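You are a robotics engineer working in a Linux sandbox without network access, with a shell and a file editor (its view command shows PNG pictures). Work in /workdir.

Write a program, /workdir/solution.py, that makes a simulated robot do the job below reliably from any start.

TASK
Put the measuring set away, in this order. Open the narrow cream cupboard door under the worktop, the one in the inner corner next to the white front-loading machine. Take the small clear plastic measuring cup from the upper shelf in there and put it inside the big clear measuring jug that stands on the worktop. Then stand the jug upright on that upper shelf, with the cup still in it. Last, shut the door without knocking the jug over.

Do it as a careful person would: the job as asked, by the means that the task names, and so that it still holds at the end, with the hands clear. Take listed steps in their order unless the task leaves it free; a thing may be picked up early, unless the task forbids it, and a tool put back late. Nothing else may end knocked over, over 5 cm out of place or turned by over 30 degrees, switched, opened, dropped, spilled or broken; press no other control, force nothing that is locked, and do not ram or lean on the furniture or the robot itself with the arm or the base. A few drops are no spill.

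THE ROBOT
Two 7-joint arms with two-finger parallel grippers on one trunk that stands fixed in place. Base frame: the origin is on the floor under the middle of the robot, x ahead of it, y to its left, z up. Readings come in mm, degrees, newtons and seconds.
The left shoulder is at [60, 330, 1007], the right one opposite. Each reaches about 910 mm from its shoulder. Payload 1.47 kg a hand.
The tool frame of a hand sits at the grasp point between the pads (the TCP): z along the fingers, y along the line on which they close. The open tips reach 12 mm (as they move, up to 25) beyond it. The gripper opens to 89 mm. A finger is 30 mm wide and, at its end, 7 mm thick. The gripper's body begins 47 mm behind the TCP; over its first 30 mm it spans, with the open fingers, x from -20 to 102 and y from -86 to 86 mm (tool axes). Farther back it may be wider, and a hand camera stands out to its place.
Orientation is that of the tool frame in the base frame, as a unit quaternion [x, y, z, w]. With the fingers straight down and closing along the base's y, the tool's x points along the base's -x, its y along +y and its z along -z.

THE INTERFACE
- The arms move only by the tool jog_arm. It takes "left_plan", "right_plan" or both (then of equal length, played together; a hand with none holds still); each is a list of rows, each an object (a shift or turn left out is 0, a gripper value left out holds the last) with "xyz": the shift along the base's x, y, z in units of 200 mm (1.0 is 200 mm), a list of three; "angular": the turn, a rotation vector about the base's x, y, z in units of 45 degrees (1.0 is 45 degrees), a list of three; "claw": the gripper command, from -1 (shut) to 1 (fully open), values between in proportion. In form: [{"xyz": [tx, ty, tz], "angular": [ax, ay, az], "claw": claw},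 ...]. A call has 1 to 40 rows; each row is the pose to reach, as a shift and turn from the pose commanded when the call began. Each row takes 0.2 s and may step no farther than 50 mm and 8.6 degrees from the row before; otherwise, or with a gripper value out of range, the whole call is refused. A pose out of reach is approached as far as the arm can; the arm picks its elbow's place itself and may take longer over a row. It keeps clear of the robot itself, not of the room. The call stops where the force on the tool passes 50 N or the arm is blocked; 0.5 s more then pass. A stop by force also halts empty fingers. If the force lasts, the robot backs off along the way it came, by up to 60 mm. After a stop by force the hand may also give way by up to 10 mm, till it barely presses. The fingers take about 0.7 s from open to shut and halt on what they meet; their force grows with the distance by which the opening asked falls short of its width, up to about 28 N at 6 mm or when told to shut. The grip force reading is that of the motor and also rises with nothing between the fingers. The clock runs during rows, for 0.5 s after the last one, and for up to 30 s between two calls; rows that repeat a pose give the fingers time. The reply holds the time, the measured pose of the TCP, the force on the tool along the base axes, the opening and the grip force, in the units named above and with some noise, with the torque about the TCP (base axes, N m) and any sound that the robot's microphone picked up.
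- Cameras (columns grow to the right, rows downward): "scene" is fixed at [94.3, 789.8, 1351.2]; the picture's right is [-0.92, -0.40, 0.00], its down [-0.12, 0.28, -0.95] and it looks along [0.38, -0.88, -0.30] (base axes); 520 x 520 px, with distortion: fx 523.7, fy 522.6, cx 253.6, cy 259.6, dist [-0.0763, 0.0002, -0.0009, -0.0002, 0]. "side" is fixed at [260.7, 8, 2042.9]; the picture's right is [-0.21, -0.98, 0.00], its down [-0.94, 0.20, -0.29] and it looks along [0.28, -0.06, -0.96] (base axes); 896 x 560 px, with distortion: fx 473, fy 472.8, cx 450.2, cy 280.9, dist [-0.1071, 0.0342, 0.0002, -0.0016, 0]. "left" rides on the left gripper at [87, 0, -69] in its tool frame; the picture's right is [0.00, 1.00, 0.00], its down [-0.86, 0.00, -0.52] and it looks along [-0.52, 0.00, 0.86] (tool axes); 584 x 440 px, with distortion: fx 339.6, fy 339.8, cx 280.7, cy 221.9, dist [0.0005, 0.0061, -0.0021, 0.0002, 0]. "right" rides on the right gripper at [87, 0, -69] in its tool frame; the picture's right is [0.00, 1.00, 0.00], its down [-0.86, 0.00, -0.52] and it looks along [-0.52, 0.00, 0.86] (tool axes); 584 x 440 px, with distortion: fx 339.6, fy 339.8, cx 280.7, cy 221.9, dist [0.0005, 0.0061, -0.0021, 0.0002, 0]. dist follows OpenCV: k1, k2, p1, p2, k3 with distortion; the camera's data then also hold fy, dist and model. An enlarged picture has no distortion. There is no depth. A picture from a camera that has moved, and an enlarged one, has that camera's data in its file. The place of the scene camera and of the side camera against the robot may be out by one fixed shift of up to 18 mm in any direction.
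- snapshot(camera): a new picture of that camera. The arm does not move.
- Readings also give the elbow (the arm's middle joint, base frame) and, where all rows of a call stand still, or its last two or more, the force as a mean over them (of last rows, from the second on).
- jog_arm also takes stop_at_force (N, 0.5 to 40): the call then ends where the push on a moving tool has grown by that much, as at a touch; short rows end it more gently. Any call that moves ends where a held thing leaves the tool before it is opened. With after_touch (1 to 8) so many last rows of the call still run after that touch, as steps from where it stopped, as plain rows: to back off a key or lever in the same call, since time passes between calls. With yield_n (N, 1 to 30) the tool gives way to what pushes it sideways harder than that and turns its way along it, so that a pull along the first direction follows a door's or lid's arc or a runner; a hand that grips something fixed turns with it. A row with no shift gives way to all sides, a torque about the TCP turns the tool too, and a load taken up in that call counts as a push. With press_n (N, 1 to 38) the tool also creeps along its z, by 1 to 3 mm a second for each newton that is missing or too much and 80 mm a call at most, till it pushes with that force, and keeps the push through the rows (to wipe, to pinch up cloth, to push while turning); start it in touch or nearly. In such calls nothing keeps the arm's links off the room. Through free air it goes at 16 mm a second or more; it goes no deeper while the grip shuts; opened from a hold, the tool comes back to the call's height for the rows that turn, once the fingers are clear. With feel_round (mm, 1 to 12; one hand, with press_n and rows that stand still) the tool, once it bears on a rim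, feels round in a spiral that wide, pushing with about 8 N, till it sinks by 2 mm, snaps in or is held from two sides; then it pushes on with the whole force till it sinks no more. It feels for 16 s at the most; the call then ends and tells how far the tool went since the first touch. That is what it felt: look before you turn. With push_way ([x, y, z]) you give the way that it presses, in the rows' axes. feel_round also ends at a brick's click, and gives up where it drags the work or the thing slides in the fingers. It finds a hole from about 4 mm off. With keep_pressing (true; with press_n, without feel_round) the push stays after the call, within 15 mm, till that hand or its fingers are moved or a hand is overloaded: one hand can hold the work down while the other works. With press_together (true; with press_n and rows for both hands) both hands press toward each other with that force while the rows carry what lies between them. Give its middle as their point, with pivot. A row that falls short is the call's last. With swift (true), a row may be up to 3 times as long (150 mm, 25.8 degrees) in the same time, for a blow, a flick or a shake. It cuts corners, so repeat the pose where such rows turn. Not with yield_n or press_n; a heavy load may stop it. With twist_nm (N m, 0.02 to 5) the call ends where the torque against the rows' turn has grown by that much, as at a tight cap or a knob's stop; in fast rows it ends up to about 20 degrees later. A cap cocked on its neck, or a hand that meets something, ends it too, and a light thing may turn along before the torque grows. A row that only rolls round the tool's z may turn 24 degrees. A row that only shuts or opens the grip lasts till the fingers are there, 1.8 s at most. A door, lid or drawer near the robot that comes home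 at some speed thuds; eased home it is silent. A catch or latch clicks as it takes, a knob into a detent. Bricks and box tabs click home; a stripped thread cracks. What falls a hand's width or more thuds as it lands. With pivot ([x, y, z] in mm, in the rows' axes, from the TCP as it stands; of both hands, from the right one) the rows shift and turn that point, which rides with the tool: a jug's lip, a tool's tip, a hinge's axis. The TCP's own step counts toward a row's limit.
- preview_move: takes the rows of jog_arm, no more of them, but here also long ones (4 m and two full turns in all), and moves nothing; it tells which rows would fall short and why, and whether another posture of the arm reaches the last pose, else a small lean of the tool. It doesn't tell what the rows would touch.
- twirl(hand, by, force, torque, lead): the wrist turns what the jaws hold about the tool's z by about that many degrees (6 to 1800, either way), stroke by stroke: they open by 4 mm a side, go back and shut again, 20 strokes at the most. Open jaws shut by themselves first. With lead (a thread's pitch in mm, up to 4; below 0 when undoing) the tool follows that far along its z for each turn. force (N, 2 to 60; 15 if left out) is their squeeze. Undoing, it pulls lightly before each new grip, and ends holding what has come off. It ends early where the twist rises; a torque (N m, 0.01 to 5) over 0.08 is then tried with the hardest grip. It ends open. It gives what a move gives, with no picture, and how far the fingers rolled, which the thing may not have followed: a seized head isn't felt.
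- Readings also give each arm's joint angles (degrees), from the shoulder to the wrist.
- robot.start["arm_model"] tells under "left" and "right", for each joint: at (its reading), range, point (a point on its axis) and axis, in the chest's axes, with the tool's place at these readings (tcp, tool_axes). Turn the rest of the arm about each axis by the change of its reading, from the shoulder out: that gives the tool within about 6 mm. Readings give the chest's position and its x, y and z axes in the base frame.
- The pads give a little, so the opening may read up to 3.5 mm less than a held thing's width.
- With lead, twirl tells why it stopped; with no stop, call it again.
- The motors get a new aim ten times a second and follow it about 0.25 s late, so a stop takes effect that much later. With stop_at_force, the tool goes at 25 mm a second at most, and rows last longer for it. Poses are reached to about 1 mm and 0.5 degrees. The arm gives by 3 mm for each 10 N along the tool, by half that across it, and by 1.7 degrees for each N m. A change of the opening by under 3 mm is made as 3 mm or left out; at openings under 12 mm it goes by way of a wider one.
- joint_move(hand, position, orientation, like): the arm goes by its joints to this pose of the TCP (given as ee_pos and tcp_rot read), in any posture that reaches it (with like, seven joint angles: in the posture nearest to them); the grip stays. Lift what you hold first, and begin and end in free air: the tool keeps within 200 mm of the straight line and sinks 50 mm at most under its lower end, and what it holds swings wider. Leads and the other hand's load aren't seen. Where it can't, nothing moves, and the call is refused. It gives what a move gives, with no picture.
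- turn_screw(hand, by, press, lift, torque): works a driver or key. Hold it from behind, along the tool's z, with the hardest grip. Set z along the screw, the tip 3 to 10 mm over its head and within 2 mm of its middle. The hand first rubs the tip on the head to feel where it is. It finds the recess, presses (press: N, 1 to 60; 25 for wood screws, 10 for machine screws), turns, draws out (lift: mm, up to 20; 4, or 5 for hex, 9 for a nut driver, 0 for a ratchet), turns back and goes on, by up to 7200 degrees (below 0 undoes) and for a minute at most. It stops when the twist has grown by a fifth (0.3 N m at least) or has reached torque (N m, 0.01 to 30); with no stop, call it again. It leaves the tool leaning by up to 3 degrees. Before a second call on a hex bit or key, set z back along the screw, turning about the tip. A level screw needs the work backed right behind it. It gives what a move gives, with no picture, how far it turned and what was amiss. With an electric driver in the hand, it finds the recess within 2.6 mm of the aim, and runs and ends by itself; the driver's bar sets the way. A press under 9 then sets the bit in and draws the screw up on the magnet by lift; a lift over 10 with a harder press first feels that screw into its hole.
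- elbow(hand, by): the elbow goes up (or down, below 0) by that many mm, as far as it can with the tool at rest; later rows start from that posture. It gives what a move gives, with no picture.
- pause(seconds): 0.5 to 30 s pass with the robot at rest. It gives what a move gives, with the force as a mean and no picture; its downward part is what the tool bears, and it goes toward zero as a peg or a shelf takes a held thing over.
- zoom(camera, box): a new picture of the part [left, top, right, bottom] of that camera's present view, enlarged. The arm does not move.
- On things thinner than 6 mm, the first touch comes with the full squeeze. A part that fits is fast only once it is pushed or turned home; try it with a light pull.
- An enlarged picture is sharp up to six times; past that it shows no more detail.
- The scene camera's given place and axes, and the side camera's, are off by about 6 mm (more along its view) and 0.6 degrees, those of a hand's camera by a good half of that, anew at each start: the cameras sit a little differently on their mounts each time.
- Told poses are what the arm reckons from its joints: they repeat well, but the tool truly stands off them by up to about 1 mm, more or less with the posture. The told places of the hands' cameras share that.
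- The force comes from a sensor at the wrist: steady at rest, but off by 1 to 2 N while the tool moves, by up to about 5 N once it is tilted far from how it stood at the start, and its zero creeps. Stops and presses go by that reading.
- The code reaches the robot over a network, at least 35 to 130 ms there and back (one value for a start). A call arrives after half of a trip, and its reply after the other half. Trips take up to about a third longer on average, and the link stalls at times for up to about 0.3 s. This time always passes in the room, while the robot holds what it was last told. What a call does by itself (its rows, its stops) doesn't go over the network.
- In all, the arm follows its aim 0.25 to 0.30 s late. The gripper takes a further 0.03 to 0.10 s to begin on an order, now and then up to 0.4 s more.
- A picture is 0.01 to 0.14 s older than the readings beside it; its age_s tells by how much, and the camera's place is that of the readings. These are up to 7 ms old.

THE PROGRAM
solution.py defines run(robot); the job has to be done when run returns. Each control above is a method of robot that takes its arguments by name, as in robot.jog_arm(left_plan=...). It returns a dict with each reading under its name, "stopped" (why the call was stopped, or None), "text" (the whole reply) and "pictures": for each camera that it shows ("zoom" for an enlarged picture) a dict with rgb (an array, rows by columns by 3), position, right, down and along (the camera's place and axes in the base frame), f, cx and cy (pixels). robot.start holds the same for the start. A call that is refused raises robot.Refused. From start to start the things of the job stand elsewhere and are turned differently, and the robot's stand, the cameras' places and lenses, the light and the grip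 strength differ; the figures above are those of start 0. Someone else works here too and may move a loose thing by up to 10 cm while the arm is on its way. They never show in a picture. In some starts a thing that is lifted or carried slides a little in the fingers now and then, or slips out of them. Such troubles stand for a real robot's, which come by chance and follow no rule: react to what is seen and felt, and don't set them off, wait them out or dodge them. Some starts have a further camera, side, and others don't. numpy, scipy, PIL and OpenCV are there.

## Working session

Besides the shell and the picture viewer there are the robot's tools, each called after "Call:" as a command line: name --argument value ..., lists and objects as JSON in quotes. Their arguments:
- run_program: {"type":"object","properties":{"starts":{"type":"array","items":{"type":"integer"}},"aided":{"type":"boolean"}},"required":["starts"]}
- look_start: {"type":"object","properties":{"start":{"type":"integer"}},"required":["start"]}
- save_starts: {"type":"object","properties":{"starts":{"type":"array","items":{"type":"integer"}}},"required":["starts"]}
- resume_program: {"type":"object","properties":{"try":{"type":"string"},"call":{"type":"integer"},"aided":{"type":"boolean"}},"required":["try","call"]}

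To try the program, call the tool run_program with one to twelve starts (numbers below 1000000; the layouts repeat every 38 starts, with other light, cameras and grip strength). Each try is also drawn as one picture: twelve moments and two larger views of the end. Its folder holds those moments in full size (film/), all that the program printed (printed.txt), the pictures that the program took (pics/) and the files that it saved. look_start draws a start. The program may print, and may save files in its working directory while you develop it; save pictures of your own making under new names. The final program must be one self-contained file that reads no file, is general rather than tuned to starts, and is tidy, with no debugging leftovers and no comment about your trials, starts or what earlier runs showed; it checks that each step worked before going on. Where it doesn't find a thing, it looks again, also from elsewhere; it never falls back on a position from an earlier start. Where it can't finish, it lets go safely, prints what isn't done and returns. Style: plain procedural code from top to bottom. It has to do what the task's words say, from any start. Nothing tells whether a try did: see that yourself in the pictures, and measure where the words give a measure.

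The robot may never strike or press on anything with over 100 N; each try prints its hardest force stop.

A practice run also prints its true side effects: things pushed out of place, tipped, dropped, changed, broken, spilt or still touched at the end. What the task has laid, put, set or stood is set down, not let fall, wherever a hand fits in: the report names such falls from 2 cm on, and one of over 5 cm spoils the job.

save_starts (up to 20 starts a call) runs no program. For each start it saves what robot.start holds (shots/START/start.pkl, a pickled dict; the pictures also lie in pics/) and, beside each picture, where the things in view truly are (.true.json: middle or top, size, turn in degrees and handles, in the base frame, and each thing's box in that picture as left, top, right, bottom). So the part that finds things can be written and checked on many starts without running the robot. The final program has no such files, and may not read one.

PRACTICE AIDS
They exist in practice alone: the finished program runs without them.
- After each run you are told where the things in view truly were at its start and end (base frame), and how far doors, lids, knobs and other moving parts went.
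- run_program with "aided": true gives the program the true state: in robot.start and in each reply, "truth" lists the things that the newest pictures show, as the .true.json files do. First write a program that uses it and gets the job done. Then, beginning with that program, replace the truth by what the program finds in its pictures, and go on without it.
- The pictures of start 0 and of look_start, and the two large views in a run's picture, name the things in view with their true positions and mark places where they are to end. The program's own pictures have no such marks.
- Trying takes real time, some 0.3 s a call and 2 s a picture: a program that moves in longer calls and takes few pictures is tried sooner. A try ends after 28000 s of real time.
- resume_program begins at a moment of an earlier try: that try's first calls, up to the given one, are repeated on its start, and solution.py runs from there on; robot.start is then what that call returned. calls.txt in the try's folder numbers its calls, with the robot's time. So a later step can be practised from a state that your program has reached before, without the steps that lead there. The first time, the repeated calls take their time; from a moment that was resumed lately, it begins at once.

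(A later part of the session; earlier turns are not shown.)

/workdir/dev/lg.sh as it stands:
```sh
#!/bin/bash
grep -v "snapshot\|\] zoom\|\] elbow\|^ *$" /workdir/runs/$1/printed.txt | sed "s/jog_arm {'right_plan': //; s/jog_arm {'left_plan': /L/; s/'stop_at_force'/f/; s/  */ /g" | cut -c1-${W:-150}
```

Call:
run_program --starts '[40,57,70,67,68,69,71,72,73,74,47,108]' --aided true

```text
start 40: the program ran to its end; ended at 745 s after 265 calls; force stops 0; side effects: measuring jug tipped; measuring jug was dropped, not set down; picture: runs/030_start40/film.png
truly, at the start (base frame, mm): corner cupboard door middle [816.0, -190.0, 530.0], turned to 0.0 degrees (shut 0.0, open 72.0); measuring jug middle [626.0, -443.0, 1008.0], turned 145.0 degrees
truly, at the end (base frame, mm): corner cupboard door middle [773.0, 16.0, 530.0], turned to 70.5 degrees (shut 0.0, open 72.0); measuring jug middle [306.0, -648.0, 48.0], turned -55.0 degrees
truly, parts that move: corner cupboard door turns from 0 (shut) to 72 (open) degrees: 0 at the start, 0 to 70.5 on the way, 70.5 at the end; tumble dryer start button slides from 0 (shut) to 2 (open) mm: -0 at the start, -0 to -0 on the way, -0 at the end; tumble dryer power button slides from 0 (shut) to 2 (open) mm: -0 at the start, -0 to -0 on the way, -0 at the end; tumble dryer programme dial turns from 0 (shut) to 300 (open) degrees: -0 at the start, -0 to -0 on the way, -0 at the end; tumble dryer door turns from 0 (shut) to 100 (open) degrees: 0 at the start, 0 to 0 on the way, 0 at the end; washing machine start button slides from 0 (shut) to 2 (open) mm: -0 at the start, -0 to -0 on the way, -0 at the end; dishwasher door turns from 0 (shut) to 88 (open) degrees: -0 at the start, -0 to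 -0 on the way, -0 at the end

start 57: the program ran to its end; ended at 564 s after 209 calls; force stops 0; side effects: none; picture: runs/030_start57/film.png
truly, at the start (base frame, mm): corner cupboard door middle [710.0, -84.0, 530.0], turned to 0.0 degrees (shut 0.0, open 72.0); measuring jug middle [523.0, -353.0, 1008.0], turned 120.0 degrees
truly, at the end (base frame, mm): corner cupboard door middle [710.0, -84.0, 530.0], turned to -0.0 degrees (shut 0.0, open 72.0); egg water measure middle [850.0, -226.0, 575.0], turned -60.0 degrees; measuring jug middle [838.0, -214.0, 605.0], turned 147.0 degrees; top corner cupboard shelf top [929.0, -302.0, 533.0], turned -135.0 degrees
truly, parts that move: corner cupboard door turns from 0 (shut) to 72 (open) degrees: 0 at the start, 0 to 70.2 on the way, -0 at the end; tumble dryer programme dial turns from 0 (shut) to 300 (open) degrees: -0 at the start, -0 to -0 on the way, -0 at the end; tumble dryer power button slides from 0 (shut) to 2 (open) mm: -0 at the start, -0 to -0 on the way, -0 at the end; tumble dryer start button slides from 0 (shut) to 2 (open) mm: -0 at the start, -0 to -0 on the way, -0 at the end; tumble dryer door turns from 0 (shut) to 100 (open) degrees: 0 at the start, 0 to 0 on the way, 0 at the end; dishwasher door turns from 0 (shut) to 88 (open) degrees: -0 at the start, -0 to -0 on the way, -0 at the end

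start 70: the program ran to its end; ended at 543 s after 201 calls; force stops 0; side effects: none; picture: runs/030_start70/film.png
truly, at the start (base frame, mm): corner cupboard door middle [604.0, -120.0, 530.0], turned to 0.0 degrees (shut 0.0, open 72.0); measuring jug middle [624.0, -352.0, 1008.0], turned 96.0 degrees
truly, at the end (base frame, mm): corner cupboard door middle [604.0, -120.0, 530.0], turned to -0.0 degrees (shut 0.0, open 72.0); egg water measure middle [747.0, -270.0, 575.0], turned 4.0 degrees; measuring jug middle [731.0, -263.0, 605.0], turned 154.0 degrees; top corner cupboard shelf top [823.0, -337.0, 533.0], turned -135.0 degrees
truly, parts that move: corner cupboard door turns from 0 (shut) to 72 (open) degrees: 0 at the start, 0 to 70.3 on the way, -0 at the end; tumble dryer start button slides from 0 (shut) to 2 (open) mm: -0 at the start, -0 to -0 on the way, -0 at the end; tumble dryer power button slides from 0 (shut) to 2 (open) mm: -0 at the start, -0 to -0 on the way, -0 at the end; tumble dryer programme dial turns from 0 (shut) to 300 (open) degrees: -0 at the start, -0 to -0 on the way, -0 at the end; tumble dryer door turns from 0 (shut) to 100 (open) degrees: 0 at the start, 0 to 0 on the way, 0 at the end; dishwasher door turns from 0 (shut) to 88 (open) degrees: -0 at the start, -0 to -0 on the way, -0 at the end

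start 67: the program ran to its end; ended at 402 s after 165 calls; force stops 0; side effects: none; picture: runs/030_start67/film.png
truly, at the start (base frame, mm): corner cupboard door middle [640.0, -84.0, 530.0], turned to 0.0 degrees (shut 0.0, open 72.0); measuring jug middle [653.0, -185.0, 1008.0], turned -62.0 degrees
truly, at the end (base frame, mm): corner cupboard door middle [640.0, -84.0, 530.0], turned to -0.0 degrees (shut 0.0, open 72.0); egg water measure middle [751.0, -171.0, 575.0], turned -12.0 degrees; measuring jug middle [732.0, -168.0, 605.0], turned 173.0 degrees; top corner cupboard shelf top [858.0, -302.0, 533.0], turned -135.0 degrees
truly, parts that move: corner cupboard door turns from 0 (shut) to 72 (open) degrees: 0 at the start, 0 to 69.4 on the way, -0 at the end; tumble dryer programme dial turns from 0 (shut) to 300 (open) degrees: -0 at the start, -0 to -0 on the way, -0 at the end; tumble dryer power button slides from 0 (shut) to 2 (open) mm: -0 at the start, -0 to -0 on the way, -0 at the end; tumble dryer start button slides from 0 (shut) to 2 (open) mm: -0 at the start, -0 to -0 on the way, -0 at the end; washing machine start button slides from 0 (shut) to 2 (open) mm: -0 at the start, -0 to -0 on the way, -0 at the end; tumble dryer door turns from 0 (shut) to 100 (open) degrees: 0 at the start, 0 to 0 on the way, 0 at the end; dishwasher door turns from 0 (shut) to 88 (open) degrees: -0 at the start, -0 to -0 on the way, -0 at the end

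start 68: the program ran to its end; ended at 404 s after 156 calls; force stops 0; side effects: none; picture: runs/030_start68/film.png
truly, at the start (base frame, mm): corner cupboard door middle [675.0, -120.0, 530.0], turned to 0.0 degrees (shut 0.0, open 72.0); measuring jug middle [861.0, -412.0, 1008.0], turned -26.0 degrees
truly, at the end (base frame, mm): corner cupboard door middle [675.0, -120.0, 530.0], turned to -0.0 degrees (shut 0.0, open 72.0); egg water measure middle [825.0, -233.0, 575.0], turned -96.0 degrees; measuring jug middle [812.0, -225.0, 605.0], turned 158.0 degrees
truly, parts that move: corner cupboard door turns from 0 (shut) to 72 (open) degrees: 0 at the start, 0 to 69.8 on the way, -0 at the end; tumble dryer start button slides from 0 (shut) to 2 (open) mm: -0 at the start, -0 to -0 on the way, -0 at the end; tumble dryer power button slides from 0 (shut) to 2 (open) mm: -0 at the start, -0 to -0 on the way, -0 at the end; tumble dryer programme dial turns from 0 (shut) to 300 (open) degrees: -0 at the start, -0 to -0 on the way, -0 at the end; dishwasher door turns from 0 (shut) to 88 (open) degrees: -0 at the start, -0 to -0 on the way, -0 at the end; tumble dryer door turns from 0 (shut) to 100 (open) degrees: 0 at the start, 0 to 0 on the way, 0 at the end

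start 69: the program ran to its end; ended at 839 s after 326 calls; force stops 0; side effects: none; picture: runs/030_start69/film.png
truly, at the start (base frame, mm): corner cupboard door middle [675.0, -120.0, 530.0], turned to 0.0 degrees (shut 0.0, open 72.0); measuring jug middle [708.0, -277.0, 1008.0], turned -52.0 degrees
truly, at the end (base frame, mm): corner cupboard door middle [675.0, -120.0, 530.0], turned to -0.0 degrees (shut 0.0, open 72.0); egg water measure middle [802.0, -239.0, 575.0], turned 114.0 degrees; measuring jug middle [787.0, -228.0, 605.0], turned 146.0 degrees
truly, parts that move: corner cupboard door turns from 0 (shut) to 72 (open) degrees: 0 at the start, 0 to 70 on the way, -0 at the end; tumble dryer start button slides from 0 (shut) to 2 (open) mm: -0 at the start, -0 to -0 on the way, -0 at the end; tumble dryer power button slides from 0 (shut) to 2 (open) mm: -0 at the start, -0 to -0 on the way, -0 at the end; tumble dryer programme dial turns from 0 (shut) to 300 (open) degrees: -0 at the start, -0 to -0 on the way, -0 at the end; washing machine start button slides from 0 (shut) to 2 (open) mm: -0 at the start, -0 to -0 on the way, -0 at the end; tumble dryer door turns from 0 (shut) to 100 (open) degrees: 0 at the start, 0 to 0 on the way, 0 at the end; dishwasher door turns from 0 (shut) to 88 (open) degrees: -0 at the start, -0 to -0 on the way, -0 at the end

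start 71: the program ran to its end; ended at 443 s after 180 calls; force stops 0; side effects: none; picture: runs/030_start71/film.png
truly, at the start (base frame, mm): corner cupboard door middle [675.0, -49.0, 530.0], turned to 0.0 degrees (shut 0.0, open 72.0); measuring jug middle [760.0, -251.0, 1008.0], turned 21.0 degrees
truly, at the end (base frame, mm): corner cupboard door middle [675.0, -49.0, 530.0], turned to -0.0 degrees (shut 0.0, open 72.0); egg water measure middle [805.0, -196.0, 575.0], turned -109.0 degrees; measuring jug middle [789.0, -164.0, 605.0], turned 143.0 degrees
truly, parts that move: corner cupboard door turns from 0 (shut) to 72 (open) degrees: 0 at the start, 0 to 70.2 on the way, -0 at the end; tumble dryer start button slides from 0 (shut) to 2 (open) mm: -0 at the start, -0 to -0 on the way, -0 at the end; tumble dryer power button slides from 0 (shut) to 2 (open) mm: -0 at the start, -0 to -0 on the way, -0 at the end; tumble dryer programme dial turns from 0 (shut) to 300 (open) degrees: -0 at the start, -0 to -0 on the way, -0 at the end; tumble dryer door turns from 0 (shut) to 100 (open) degrees: 0 at the start, 0 to 0 on the way, 0 at the end; dishwasher door turns from 0 (shut) to 88 (open) degrees: -0 at the start, -0 to -0 on the way, -0 at the end

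start 72: the program ran to its end; ended at 523 s after 213 calls; force stops 0; side effects: none; picture: runs/030_start72/film.png
truly, at the start (base frame, mm): corner cupboard door middle [604.0, -190.0, 530.0], turned to 0.0 degrees (shut 0.0, open 72.0); measuring jug middle [722.0, -229.0, 1008.0], turned 14.0 degrees
truly, at the end (base frame, mm): corner cupboard door middle [604.0, -190.0, 530.0], turned to -0.0 degrees (shut 0.0, open 72.0); egg water measure middle [763.0, -301.0, 575.0], turned 140.0 degrees; measuring jug middle [749.0, -292.0, 605.0], turned 141.0 degrees; top corner cupboard shelf top [823.0, -408.0, 533.0], turned -135.0 degrees
truly, parts that move: corner cupboard door turns from 0 (shut) to 72 (open) degrees: 0 at the start, 0 to 70 on the way, -0 at the end; tumble dryer start button slides from 0 (shut) to 2 (open) mm: -0 at the start, -0 to -0 on the way, -0 at the end; tumble dryer power button slides from 0 (shut) to 2 (open) mm: -0 at the start, -0 to -0 on the way, -0 at the end; tumble dryer programme dial turns from 0 (shut) to 300 (open) degrees: -0 at the start, -0 to -0 on the way, -0 at the end; washing machine start button slides from 0 (shut) to 2 (open) mm: -0 at the start, -0 to -0 on the way, -0 at the end; tumble dryer door turns from 0 (shut) to 100 (open) degrees: 0 at the start, 0 to 0 on the way, 0 at the end

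start 73: the program ran to its end; ended at 635 s after 234 calls; force stops 0; side effects: none; picture: runs/030_start73/film.png
truly, at the start (base frame, mm): corner cupboard door middle [604.0, -190.0, 530.0], turned to 0.0 degrees (shut 0.0, open 72.0); measuring jug middle [781.0, -214.0, 1008.0], turned 87.0 degrees
truly, at the end (base frame, mm): corner cupboard door middle [604.0, -190.0, 530.0], turned to -0.0 degrees (shut 0.0, open 72.0); egg water measure middle [689.0, -345.0, 575.0], turned 74.0 degrees; measuring jug middle [659.0, -312.0, 605.0], turned 135.0 degrees; top corner cupboard shelf top [823.0, -408.0, 533.0], turned -135.0 degrees
truly, parts that move: corner cupboard door turns from 0 (shut) to 72 (open) degrees: 0 at the start, 0 to 69.5 on the way, -0 at the end; tumble dryer start button slides from 0 (shut) to 2 (open) mm: -0 at the start, -0 to -0 on the way, -0 at the end; tumble dryer power button slides from 0 (shut) to 2 (open) mm: -0 at the start, -0 to -0 on the way, -0 at the end; tumble dryer programme dial turns from 0 (shut) to 300 (open) degrees: -0 at the start, -0 to -0 on the way, -0 at the end; dishwasher door turns from 0 (shut) to 88 (open) degrees: -0 at the start, -0 to -0 on the way, -0 at the end; tumble dryer door turns from 0 (shut) to 100 (open) degrees: 0 at the start, 0 to 0 on the way, 0 at the end

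start 74: the program ran to its end; ended at 627 s after 240 calls; force stops 0; side effects: none; picture: runs/030_start74/film.png
truly, at the start (base frame, mm): corner cupboard door middle [675.0, -120.0, 530.0], turned to 0.0 degrees (shut 0.0, open 72.0); measuring jug middle [746.0, -149.0, 1008.0], turned -110.0 degrees
truly, at the end (base frame, mm): corner cupboard door middle [675.0, -120.0, 530.0], turned to -0.0 degrees (shut 0.0, open 72.0); egg water measure middle [819.0, -271.0, 575.0], turned -6.0 degrees; measuring jug middle [810.0, -262.0, 605.0], turned 140.0 degrees
truly, parts that move: corner cupboard door turns from 0 (shut) to 72 (open) degrees: 0 at the start, 0 to 69.4 on the way, -0 at the end; tumble dryer start button slides from 0 (shut) to 2 (open) mm: -0 at the start, -0 to -0 on the way, -0 at the end; tumble dryer power button slides from 0 (shut) to 2 (open) mm: -0 at the start, -0 to -0 on the way, -0 at the end; tumble dryer programme dial turns from 0 (shut) to 300 (open) degrees: -0 at the start, -0 to -0 on the way, -0 at the end; tumble dryer door turns from 0 (shut) to 100 (open) degrees: 0 at the start, 0 to 0 on the way, 0 at the end; dishwasher door turns from 0 (shut) to 88 (open) degrees: -0 at the start, -0 to -0 on the way, -0 at the end

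start 47: the program ran to its end; ended at 108 s after 30 calls; force stops 0; side effects: none; picture: runs/030_start47/film.png
truly, at the start (base frame, mm): corner cupboard door middle [746.0, 22.0, 530.0], turned to 0.0 degrees (shut 0.0, open 72.0); measuring jug middle [674.0, -141.0, 1008.0], turned -172.0 degrees
truly, at the end (base frame, mm): corner cupboard door middle [701.0, 225.0, 530.0], turned to 69.3 degrees (shut 0.0, open 72.0); egg water measure middle [901.0, -307.0, 571.0], turned -47.0 degrees; measuring jug middle [674.0, -141.0, 1008.0], turned -172.0 degrees; top corner cupboard shelf top [964.0, -196.0, 533.0], turned -135.0 degrees
truly, parts that move: corner cupboard door turns from 0 (shut) to 72 (open) degrees: 0 at the start, 0 to 69.3 on the way, 69.3 at the end; dishwasher door turns from 0 (shut) to 88 (open) degrees: -0 at the start, -0 to -0 on the way, -0 at the end; tumble dryer power button slides from 0 (shut) to 2 (open) mm: -0 at the start, -0 to -0 on the way, -0 at the end; tumble dryer start button slides from 0 (shut) to 2 (open) mm: -0 at the start, -0 to -0 on the way, -0 at the end; tumble dryer programme dial turns from 0 (shut) to 300 (open) degrees: -0 at the start, -0 to -0 on the way, -0 at the end

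start 108: the program ran to its end; ended at 349 s after 127 calls; force stops 0; side effects: measuring jug is still touched; picture: runs/030_start108/film.png
truly, at the start (base frame, mm): corner cupboard door middle [604.0, -120.0, 530.0], turned to 0.0 degrees (shut 0.0, open 72.0); measuring jug middle [624.0, -352.0, 1008.0], turned 96.0 degrees
truly, at the end (base frame, mm): corner cupboard door middle [563.0, 91.0, 530.0], turned to 72.0 degrees (shut 0.0, open 72.0); egg water measure middle [696.0, -416.0, 571.0], turned -15.0 degrees; measuring jug middle [477.0, -301.0, 1044.0], turned 54.0 degrees
truly, parts that move: corner cupboard door turns from 0 (shut) to 72 (open) degrees: 0 at the start, 0 to 72 on the way, 72 at the end; tumble dryer start button slides from 0 (shut) to 2 (open) mm: -0 at the start, -0 to -0 on the way, -0 at the end; tumble dryer power button slides from 0 (shut) to 2 (open) mm: -0 at the start, -0 to -0 on the way, -0 at the end; tumble dryer programme dial turns from 0 (shut) to 300 (open) degrees: -0 at the start, -0 to -0 on the way, -0 at the end; dishwasher door turns from 0 (shut) to 88 (open) degrees: -0 at the start, -0 to -0 on the way, -0 at the end; tumble dryer door turns from 0 (shut) to 100 (open) degrees: 0 at the start, 0 to 0 on the way, 0 at the end
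```

```bash
cd /workdir; python dev/digest.py 030 | cut -c1-520; W=170 dev/lg.sh 030_start40 | grep -B22 -A3 "left the tool" | cut -c1-170
```

```text
030_start40 Sj OPEN Sc !draw_cup_near pj !pick !draw_cup_near RJ pj !pick !draw_cup_near RJ pj a !draw_cup_near pj COV a Sc pc a NEST pc SHELF pj LOST Sj Sj Sj Sj Sj Sj Sj !shelve_jug LETGO real 2483 clock 744.1
      refine 7.5 q1.13 | [45]jug@936 e[14  4] dy-154 q0.61 s0.91 tt0 | [46]jug@936 e[11  3] dy-154 q0.6 s0.91 tt0 | [125]jug@936 e[17 -1] dy1 q0.48 s0.94 tt0 | [129]jug@936 e[13 -2] dy2 q0.39 s0.78 tt0 | G[131]m19 e5 q0.5 | [234] jo..ht hand): the held thing left the tool; the commanded pose is now the measured one ['heard: thud, thud, thud'] | [235] jo..235] jog_arm {'right_plan': 5} t 686.9 p [-235.95 -323.08 1086.9 ] F [-1.9 -4.6 -0.6] gap 0.0  ['heard: thud'] | [240]jug@936 e[251 517] dy-19 q0.3 s1.00 tt86 | [2
030_start47 Sj OPEN Sc !draw_cup_near !draw_cup_near !fetch_cup !nest_cup LETGO real 358 clock 108.3
      [28]cup@533 e[11  2] dy0 q0.37 s1.00 tt0 | Not done..Not done: put the cup into the jug; stand the jug on the shelf; shut the door
030_start57 Sj OPEN Sc !draw_cup_near pj COV a Sc pc a NEST pc SHELF pj SHUT real 1887 clock 564.0
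      [35]cup@533 e[-1 -2] dy0 q0.29 s1.00 tt0 | [141]cup@936 e[ 1 -2] dy0 q0.53 s0.92 tt0
030_start67 Sj OPEN Sc pc !pick pc a NEST pc SHELF RJ pj a pj SHUT real 1209 clock 402.2
      [100]jug@936 e[-1  0] dy1 q0.51 s0.36 tt0
030_start68 Sj OPEN Sc pc a RJ pj a NEST pc SHELF RJ pj a pj SHUT real 1222 clock 403.6
030_start69 Sj OPEN Sc RJ pj LOST !pick Sj RJ pj !grip !pick Sj RJ pj a RJ pj a pj COV a Sc pc a NEST pc SHELF pj SHUT real 2645 clock 839.4
      [51] jog..0 STOP stopped in row 8 (right hand): the held thing left the tool; the commanded pose is now the measured one | G[182]m11 e5 q0.56 | G[197]m10 e2 q0.66 | G[200]m11 e6 q0.6 | G[203]m18 e15 q0.51 | G[206]m0 e16 q0.47 | [293]jug@936 e[10 -3] dy-1 q0.48 s0.73 tt0 | G[295]m11 e3 q0.76 | G[297]m47 e46 q0.68 | G[299]m46 e2 q0.6
030_start70 Sj OPEN Sc pj COV a Sc pc a NEST pc SHELF pj SHUT real 1758 clock 543.4
      [48]jug@936 e[ 8 -7] dy-2 q0.58 s0.72 tt0 | [160]jug@936 e[10 -2] dy-1 q0.63 s0.71 tt0 | G[164]m19 e18 q0.53 | G[166]m1 e19 q0.51 | G[169]m14 e10 q0.52 | G[171]m12 e3 q0.62
030_start71 Sj OPEN Sc pc a RJ pj a NEST pc SHELF RJ pj a pj a pj SHUT real 1400 clock 442.8
      G[130]m57 e4 q0.8 | G[154]m11 e10 q0.6 | G[156]m13 e2 q0.56
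030_start72 Sj OPEN Sc pc a RJ pj a NEST pc SHELF RJ pj a pj SHUT real 1616 clock 522.7
      [143]jug@936 e[-1 -1] dy129 q0.68 s0.30 tt0 | G[173]m12 e13 q0.52 | G[176]m1 e14 q0.51 | G[179]m12 e7 q0.51
030_start73 Sj OPEN Sc RJ pj a pj COV a Sc pc a NEST pc SHELF pj SHUT real 2041 clock 635.3
      [5]jug@936 e[ 5 13] dy0 q0.89 s1.00 tt0 | [6]jug@936 e[ 4 11] dy1 q0.91 s1.00 tt0 | G[115]m12 e5 q0.59 | G[201]m70 e4 q0.76
030_start74 Sj OPEN Sc RJ pj !pick RJ pj a pj COV a Sc pc a NEST pc SHELF pj SHUT real 2024 clock 627.0
      [104]jug@936 e[9 4] dy17 q0.39 s0.86 tt0 | G[111]m0 e4 q0.4 UNSURE | G[130]m0 e5 q0.39 UNSURE | G[211]m3 e9 q0.52 | G[213]m0 e9 q0.44 UNSURE
030_start108 Sj OPEN Sc pj COV a !lower !set_aside !nest_cup LETGO a !lower !set_aside a !lower !set_aside real 1173 clock 349.2
      [29]cup@533 e[-8  2] dy0 q0.27 s1.00 tt0 | G[51]m45 e15 q0.69 | G[54]m1 e14 q0.69 | G[57]m5 e9 q0.62 | G[61]m90 e89 q0.55 | G[63]m20 e70 q0.55 | G[66]m0 e70 q0.42 UNSURE | G[69]m0 e69 q0.38 UNSURE | G[71]m0 e68 q0.28 UNSURE | G[75]m0 e117 q0.27 UNSURE | G[102]m0 e61 q0.29 UNSURE | G[105]m0 e62 q0.27 UNSURE | Not done..Not done: put the cup into the jug; stand the jug on the shelf; shut the door
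 route right 831 ([41, 45, 34], 866) 1.9
>> pick right jug
 route right 131 ([60, 61, 33, 34], 1406) 1.9
 [218] 1} t 651.4 p [ 45.96 -537.83 1193.7 ] F [-0.42 -0.57 0. ] gap 47.5 
 [219] 3} t 652.7 p [ 53.46 -538.8 1193.6 ] F [-0.56 -0.43 0. ] gap 47.5 
 [220] 9} t 655.3 p [-107.32 -577.84 1151.9 ] F [-0.35 -1.34 0.3 ] gap 47.5 
 [222] 15} t 660.0 p [-164.68 -443.55 1006.1 ] F [-1.83 -4.11 -0.2 ] gap 47.5 
 [224] 9} t 663.5 p [ -85.13 -476.32 1121.7 ] F [-1.97 -4.67 -0.3 ] gap 47.5 
 [226] 1} t 665.7 p [ -84.71 -476.6 1121.7 ] F [-2.25 -4.81 -0.6 ] gap 47.5 
 FIT[227] fit_standing jug [ 47.81 -536.11 936. ] yaw 156 tilt 0 q 0.61 share 1.00 | true [ 46.07 -536.98] z 936.0 yaw 156 tilt 0
 [228] 2} t 668.0 p [ -84.56 -478.87 1122.1 ] F [-2.11 -4.67 -0.3 ] gap 47.5 
 [229] 7, f: 4} t 673.0 p [ -46.41 -495.4 1030.8 ] F [-2.11 -4.81 -0.3 ] gap 47.5 
>> grip right jug 48.0
 [230] 1} t 674.2 p [ -46.48 -495.19 1031. ] F [-1.83 -4.67 -0.1 ] gap 22.1 
 FIT[231] fit_standing jug [ 46.67 -537.6 936. ] yaw 156 tilt 0 q 0.68 share 0.63 | true [ 46.07 -536.98] z 936.0 yaw 156 tilt 0
<< grip True
 [232] 10} t 678.0 p [ -84.42 -479.15 1122.2 ] F [-2.18 -4.32 -2.3 ] gap 22.1 
<< pick True
 FIT[233] measure_grasp [ 8.33 -519.78 1021.82] yaw 156 tilt 2 q 0.63 share 0.75 
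 GRASP[233] moved 6 error 7 sure True true pads [92.42 -0.41 89.98] pitch 35
 options right shelf_task (700, 30) 0.8
 route right 700 ([44, 45, 42], 920) 1.7
 [234] 9} t 684.4 p [-193.36 -364.63 1081.5 ] F [-1.9 -4.88 -0.6 ] gap 0.0 STOP stopped in row 9 (right hand): the held thing left the tool; the commanded pose is now the
>> lose_hold right
<< lose_hold None
>> search jug 936.0 0
```

```bash
cd /workdir; W=150 dev/lg.sh 030_start108 | awk '/>> grip/{f=1} f{print}' | grep -v "FIT.*measure_grasp" | cut -c1-150 | head -120
```

```text
>> grip right jug 48.0
 [48] 1} t 150.2 p [ 117.7 -278.4 1002.9] F [ 1.1 -0.3 -1. ] gap 21.4 
 FIT[49] fit_standing jug [ 203.3 -346. 936. ] yaw 141 tilt 0 q 0.67 share 0.71 | true [ 196.8 -341.2] z 936.0 yaw 141 tilt 0
<< grip True
 [50] 10} t 154.1 p [ 80.1 -247.9 1092.6] F [ 1.1 -0.1 -2.8] gap 21.4 
<< pick True
>> cover_and_draw right
 GRASP[51] moved 45 error 15 sure True true pads [ 85.74 0.17 106.64] pitch 9
 options right cover_task (364, 23) 6.0
 [52] 4} t 160.4 p [ 75.73 -245.15 1132.8 ] F [ 1.13 -0.42 -2.7 ] gap 21.4 
 route right 364 ([21, 21, 46, 28, 38, 38, 44, 46, 49, 31, 27, 28, 28], 2976) 9.1
 [53] 5} t 170.8 p [ 76.19 -238.99 1091.5 ] F [ 1.06 -0.35 -2.6 ] gap 21.4 
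 GRASP[54] moved 1 error 14 sure True true pads [ 85.9 0.54 106.57] pitch 9
 [56] 11} t 176.6 p [ 141.68 -92.93 1130.7 ] F [ 0.99 0.01 -2.9 ] gap 21.4 
 GRASP[57] moved 5 error 9 sure True true pads [ 86.71 0.25 106.86] pitch 8
 [60] 19} t 185.3 p [ -98.6 -113.6 1502.7] F [ 1.34 -0.06 -2.2 ] gap 21.4 
 GRASP[61] moved 90 error 89 sure True true pads [ 85.41 0.61 107.22] pitch 9
 options right cover_task (1577, 17) 11.5
 route right 1577 ([22, 38, 35, 35, 35], 1596) 3.6
 [62] 21} t 204.4 p [-247.57 -66.73 1068.5 ] F [ 0.49 0.22 -1.4 ] gap 21.4 
 GRASP[63] moved 20 error 70 sure True true pads [ 85.63 -0.6 105.69] pitch 8
 options right cover_task (545, 21) 2.9
 [64] 3} t 210.6 p [-229.12 -65.96 1061.7 ] F [ 0.64 0.08 -1.9 ] gap 21.4 
 route right 545 ([29, 44, 49, 24], 1264) 3.6
 [65] 12} t 217.2 p [ -75.29 -70.58 1219.5 ] F [ 1.63 -0.06 -2.1 ] gap 21.4 
 GRASP[66] moved 0 error 70 sure False true pads [ 85.59 -0.17 105.6 ] pitch 8
 [68] 11} t 223.0 p [-217.97 -122.59 1135. ] F [ 1.48 0.08 -2.3 ] gap 21.4 
 GRASP[69] moved 0 error 69 sure False true pads [ 86.05 0.2 105.51] pitch 9
 [70] 6} t 226.9 p [-260.52 -153.66 1116.8 ] F [ 1.41 0.01 -2.2 ] gap 21.4 
 GRASP[71] moved 0 error 68 sure False true pads [ 85.8 0.42 104.8 ] pitch 9
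 [74] 16} t 234.7 p [-143.01 -270.9 814.6 ] F [ 0.42 0. -2.8 ] gap 21.1 
 GRASP[75] moved 0 error 117 sure False true pads [ 82.43 -4.63 108.3 ] pitch -18
 options right cover_task (543, 20) 2.6
 [77] 3} t 241.7 p [-143.92 -251.75 822.2 ] F [-0.91 -1.07 -3.1 ] gap 21.1 
 route right 543 ([22], 103) 1.7
 [78] 4} t 244.9 p [-130.91 -271.45 837.9 ] F [ 1.2 -0.2 -3.1] gap 11.9 
 options right cover_task (545, 20) 3.4
 [82] 4} t 252.1 p [-136.31 -247.59 821. ] F [ 1.49 -0.2 -2.8 ] gap 11.6 
 route right 545 ([38], 95) 0.3
 [83] 4} t 253.9 p [-130.21 -271.17 820.6 ] F [ 1.06 0.08 -2.8 ] gap 11.6 
 options right cover_task (694, 29) 2.5
 [84] 3} t 257.9 p [-137.76 -252.62 819.8 ] F [ 0.92 -0.06 -3.2 ] gap 11.6 
 route right 694 ([27], 123) 1.1
 [85] 4} t 260.4 p [-133.74 -270.63 831.7 ] F [ 1.27 0.01 -2.9 ] gap 11.6 
 options right cover_task (747, 29) 2.6
 [88] 3} t 266.5 p [-138.74 -254.47 821.2 ] F [ 1.41 0.01 -2.7 ] gap 11.6 
 route right 747 ([30], 73) 0.4
 [89] 3} t 268.1 p [-130.5 -269.75 831.2 ] F [ 1.13 0.01 -2.7 ] gap 11.6 
 options right cover_task (731, 29) 2.8
 [90] 3} t 272.2 p [-134.5 -254.3 819. ] F [ 0.85 -0.42 -3. ] gap 11.6 
 route right 731 ([32], 65) 0.4
 [91] 3} t 273.9 p [-131.07 -268.63 828. ] F [ 1.27 0.15 -2.7 ] gap 11.6 
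 options right cover_task (816, 30) 2.6
 [93] 2} t 278.6 p [-135.2 -264.27 820.1 ] F [ 1.42 -0.13 -2.9 ] gap 11.6 
 route right 816 ([32], 53) 0.3
 [94] 3} t 280.3 p [-131.63 -269.34 827.5 ] F [ 1.48 0.65 -2.9 ] gap 11.6 
 options right cover_task (788, 29) 3.5
 [96] 3} t 285.4 p [-135.22 -252.46 818.4 ] F [ 1.27 -0.27 -3. ] gap 11.6 
 route right 788 ([36], 85) 0.3
 [97] 3} t 287.0 p [-133.26 -269.42 824.3 ] F [ 1.06 -0.2 -2.9 ] gap 11.6 
<< cover_and_draw None
>> set_aside right
 options right worktop_task (1404, 30) 0.9
 [99] 2} t 290.2 p [-133.95 -261.15 818.2 ] F [ 1.2 -0.06 -2.9 ] gap 11.6 
 route right 1404 ([34, 42, 47, 51], 921) 2.2
 [100] 7} t 294.4 p [-207.24 -247.89 785.5 ] F [ 3.38 -7.97 -0.2 ] gap 12.9 
 [101] 10} t 297.1 p [-212.51 -183.72 962.7 ] F [ 1.34 0.08 -2.9 ] gap 20.8 
 GRASP[102] moved 0 error 61 sure False true pads [83.32 -5.83 88.32] pitch 33
 [104] 12} t 303.0 p [-228.27 -144.73 1176.9 ] F [ 1.2 -0.06 -2.3 ] gap 20.8 
 GRASP[105] moved 0 error 62 sure False true pads [83.21 -6.96 88.44] pitch 33
 [106] 28} t 311.2 p [ 22.13 -322.75 1057.7 ] F [ 1.27 0.15 -2.9 ] gap 11.2 
 options right worktop_task (1162, 30) 1.2
 route right 1162 ([51], 13) 0.3
 [107] 3} t 313.8 p [ 21.93 -315.26 1058. ] F [ 1.34 -0.06 -3.2 ] gap 11.2 
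 options right worktop_task (1192, 30) 2.2
 route right 1192 ([51], 54) 0.7
 [108] 3} t 316.5 p [ 20.88 -316.04 1058.5 ] F [ 1.34 -0.06 -3. ] gap 11.2 
>> lower right
 [110] 1, f: 8} t 318.5 p [ 21.02 -315.76 1058.1 ] F [ 1.27 0.29 -3. ] gap 11.2 
 [111] 20, f: 7} t 320.7 p [ 20.02 -314.92 1033.8 ] F [ 1.63 -0.2 -2. ] gap 10.9 STOP stopped in row 8 (right hand): the force on the tool changed by 
 [112] 3} t 321.9 p [ 20.81 -316.11 1058.3 ] F [ 1.56 0.01 -3.1 ] gap 10.9 
<< lower False
<< set_aside False
<< draw_cup_near True
<< fetch_cup True
<< nest_cup False
>> let_go
>> set_aside right
 options right worktop_task (1305, 30) 0.9
 route right 1305 ([51], 33) 0.3
 [113] 3} t 324.5 p [ 17.06 -326.18 1057.6 ] F [ 1.55 0.15 -3. ] gap 10.9 
 options right worktop_task (1299, 30) 1.0
 route right 1299 ([50], 93) 0.3
 [114] 3} t 327.2 p [ 17.97 -325.4 1058.3 ] F [ 1.2 0.08 -3.1 ] gap 10.9 
 options right worktop_task (1110, 30) 0.7
 route right 1110 ([51], 29) 0.3
 [116] 3} t 330.7 p [ 23.81 -311.07 1057.8 ] F [ 1.27 0.01 -3.1 ] gap 10.9 
>> lower right
 [117] 1, f: 8} t 331.7 p [ 23.67 -311.07 1057.8 ] F [ 1.27 0.01 -2.8 ] gap 10.9 
 [118] 20, f: 7} t 333.9 p [ 22.81 -310.23 1033.5 ] F [ 1.2 0.36 -2.1 ] gap 10.9 STOP stopped in row 8 (right hand): the force on the tool changed by 
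 [119] 3} t 335.1 p [ 23.81 -311.36 1057.7 ] F [ 1.34 0.08 -2.9 ] gap 10.9 
<< lower False
<< set_aside False
>> set_aside right
 options right worktop_task (981, 30) 0.8
 route right 981 ([51], 71) 0.3
 [120] 4} t 337.7 p [ 22.43 -316.17 1058.6 ] F [ 1.27 0.01 -3.2 ] gap 10.9 
 options right worktop_task (993, 30) 0.7
 route right 993 ([50], 140) 0.3
 [121] 3} t 340.2 p [ 20.42 -321.35 1057.8 ] F [ 1.27 0.01 -3.1 ] gap 10.9 
 options right worktop_task (998, 30) 0.9
 route right 998 ([51], 56) 0.5
 [123] 3} t 343.8 p [ 26.86 -321.52 1058.4 ] F [ 1.42 -0.13 -3. ] gap 10.9 
>> lower right
 [125] 1, f: 8} t 345.8 p [ 27. -321.37 1057.6 ] F [ 1.42 -0.13 -3.2 ] gap 10.9 
 [126] 20, f: 7} t 347.9 p [ 26.85 -321.37 1034.3 ] F [ 1.27 0.01 -2.8 ] gap 10.9 STOP stopped in row 8 (right hand): the force on the tool changed by
 [127] 3} t 349.2 p [ 27.63 -321.16 1058.5 ] F [ 1.42 -0.13 -3.2 ] gap 10.9 
<< lower False
<< set_aside False
<< let_go None
```

```bash
cd /workdir; ls; ls dev; wc -l dev/src/*.py; cat solution.py | head -30
```

```text
dev
pics
runs
shots
solution.py
start0
__pycache__
all6.sh
base.py
build.sh
c1.py
c10.py
c11.py
c12.py
c13.py
c14.py
c15.py
c16.py
c17.py
c18.py
c2.py
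c20.py
c3.py
c4.py
c5.py
c6.py
c7.py
c8.py
c9.py
core0.py
cups.py
data.py
diag.py
digest.py
ed.py
env.py
fake0.py
fs.py
h1.py
h2.py
h3.py
h4.py
harness.py
held.pkl
kin.py
kin0.py
lg.sh
m1.png
m2.png
main.py
mont.py
mounts.pkl
o1.txt
ov.py
probe.py
rerr.py
rot.pkl
s_full.py
s_grip.py
s_handle.py
show.py
sim.py
spy.py
src
src_027
src_029
src_aided
summ.py
t1.py
t10.py
t11.py
t12.py
t13.py
t14.py
t2.py
t20.py
t3.py
t4.py
t5.py
t6.py
t7.py
t8.py
t9.py
vis.py
wv.py
  261 dev/src/10_head.py
  306 dev/src/20_plan.py
  182 dev/src/30_move.py
   64 dev/src/40_see.py
  106 dev/src/45_find.py
  151 dev/src/48_things.py
  110 dev/src/50_door.py
  121 dev/src/60_ways.py
  267 dev/src/70_steps.py
   39 dev/src/80_run.py
 1607 total
import sys;sys.path.insert(0,'/workdir/dev')
import spy
def run(robot): spy.go(robot)
```

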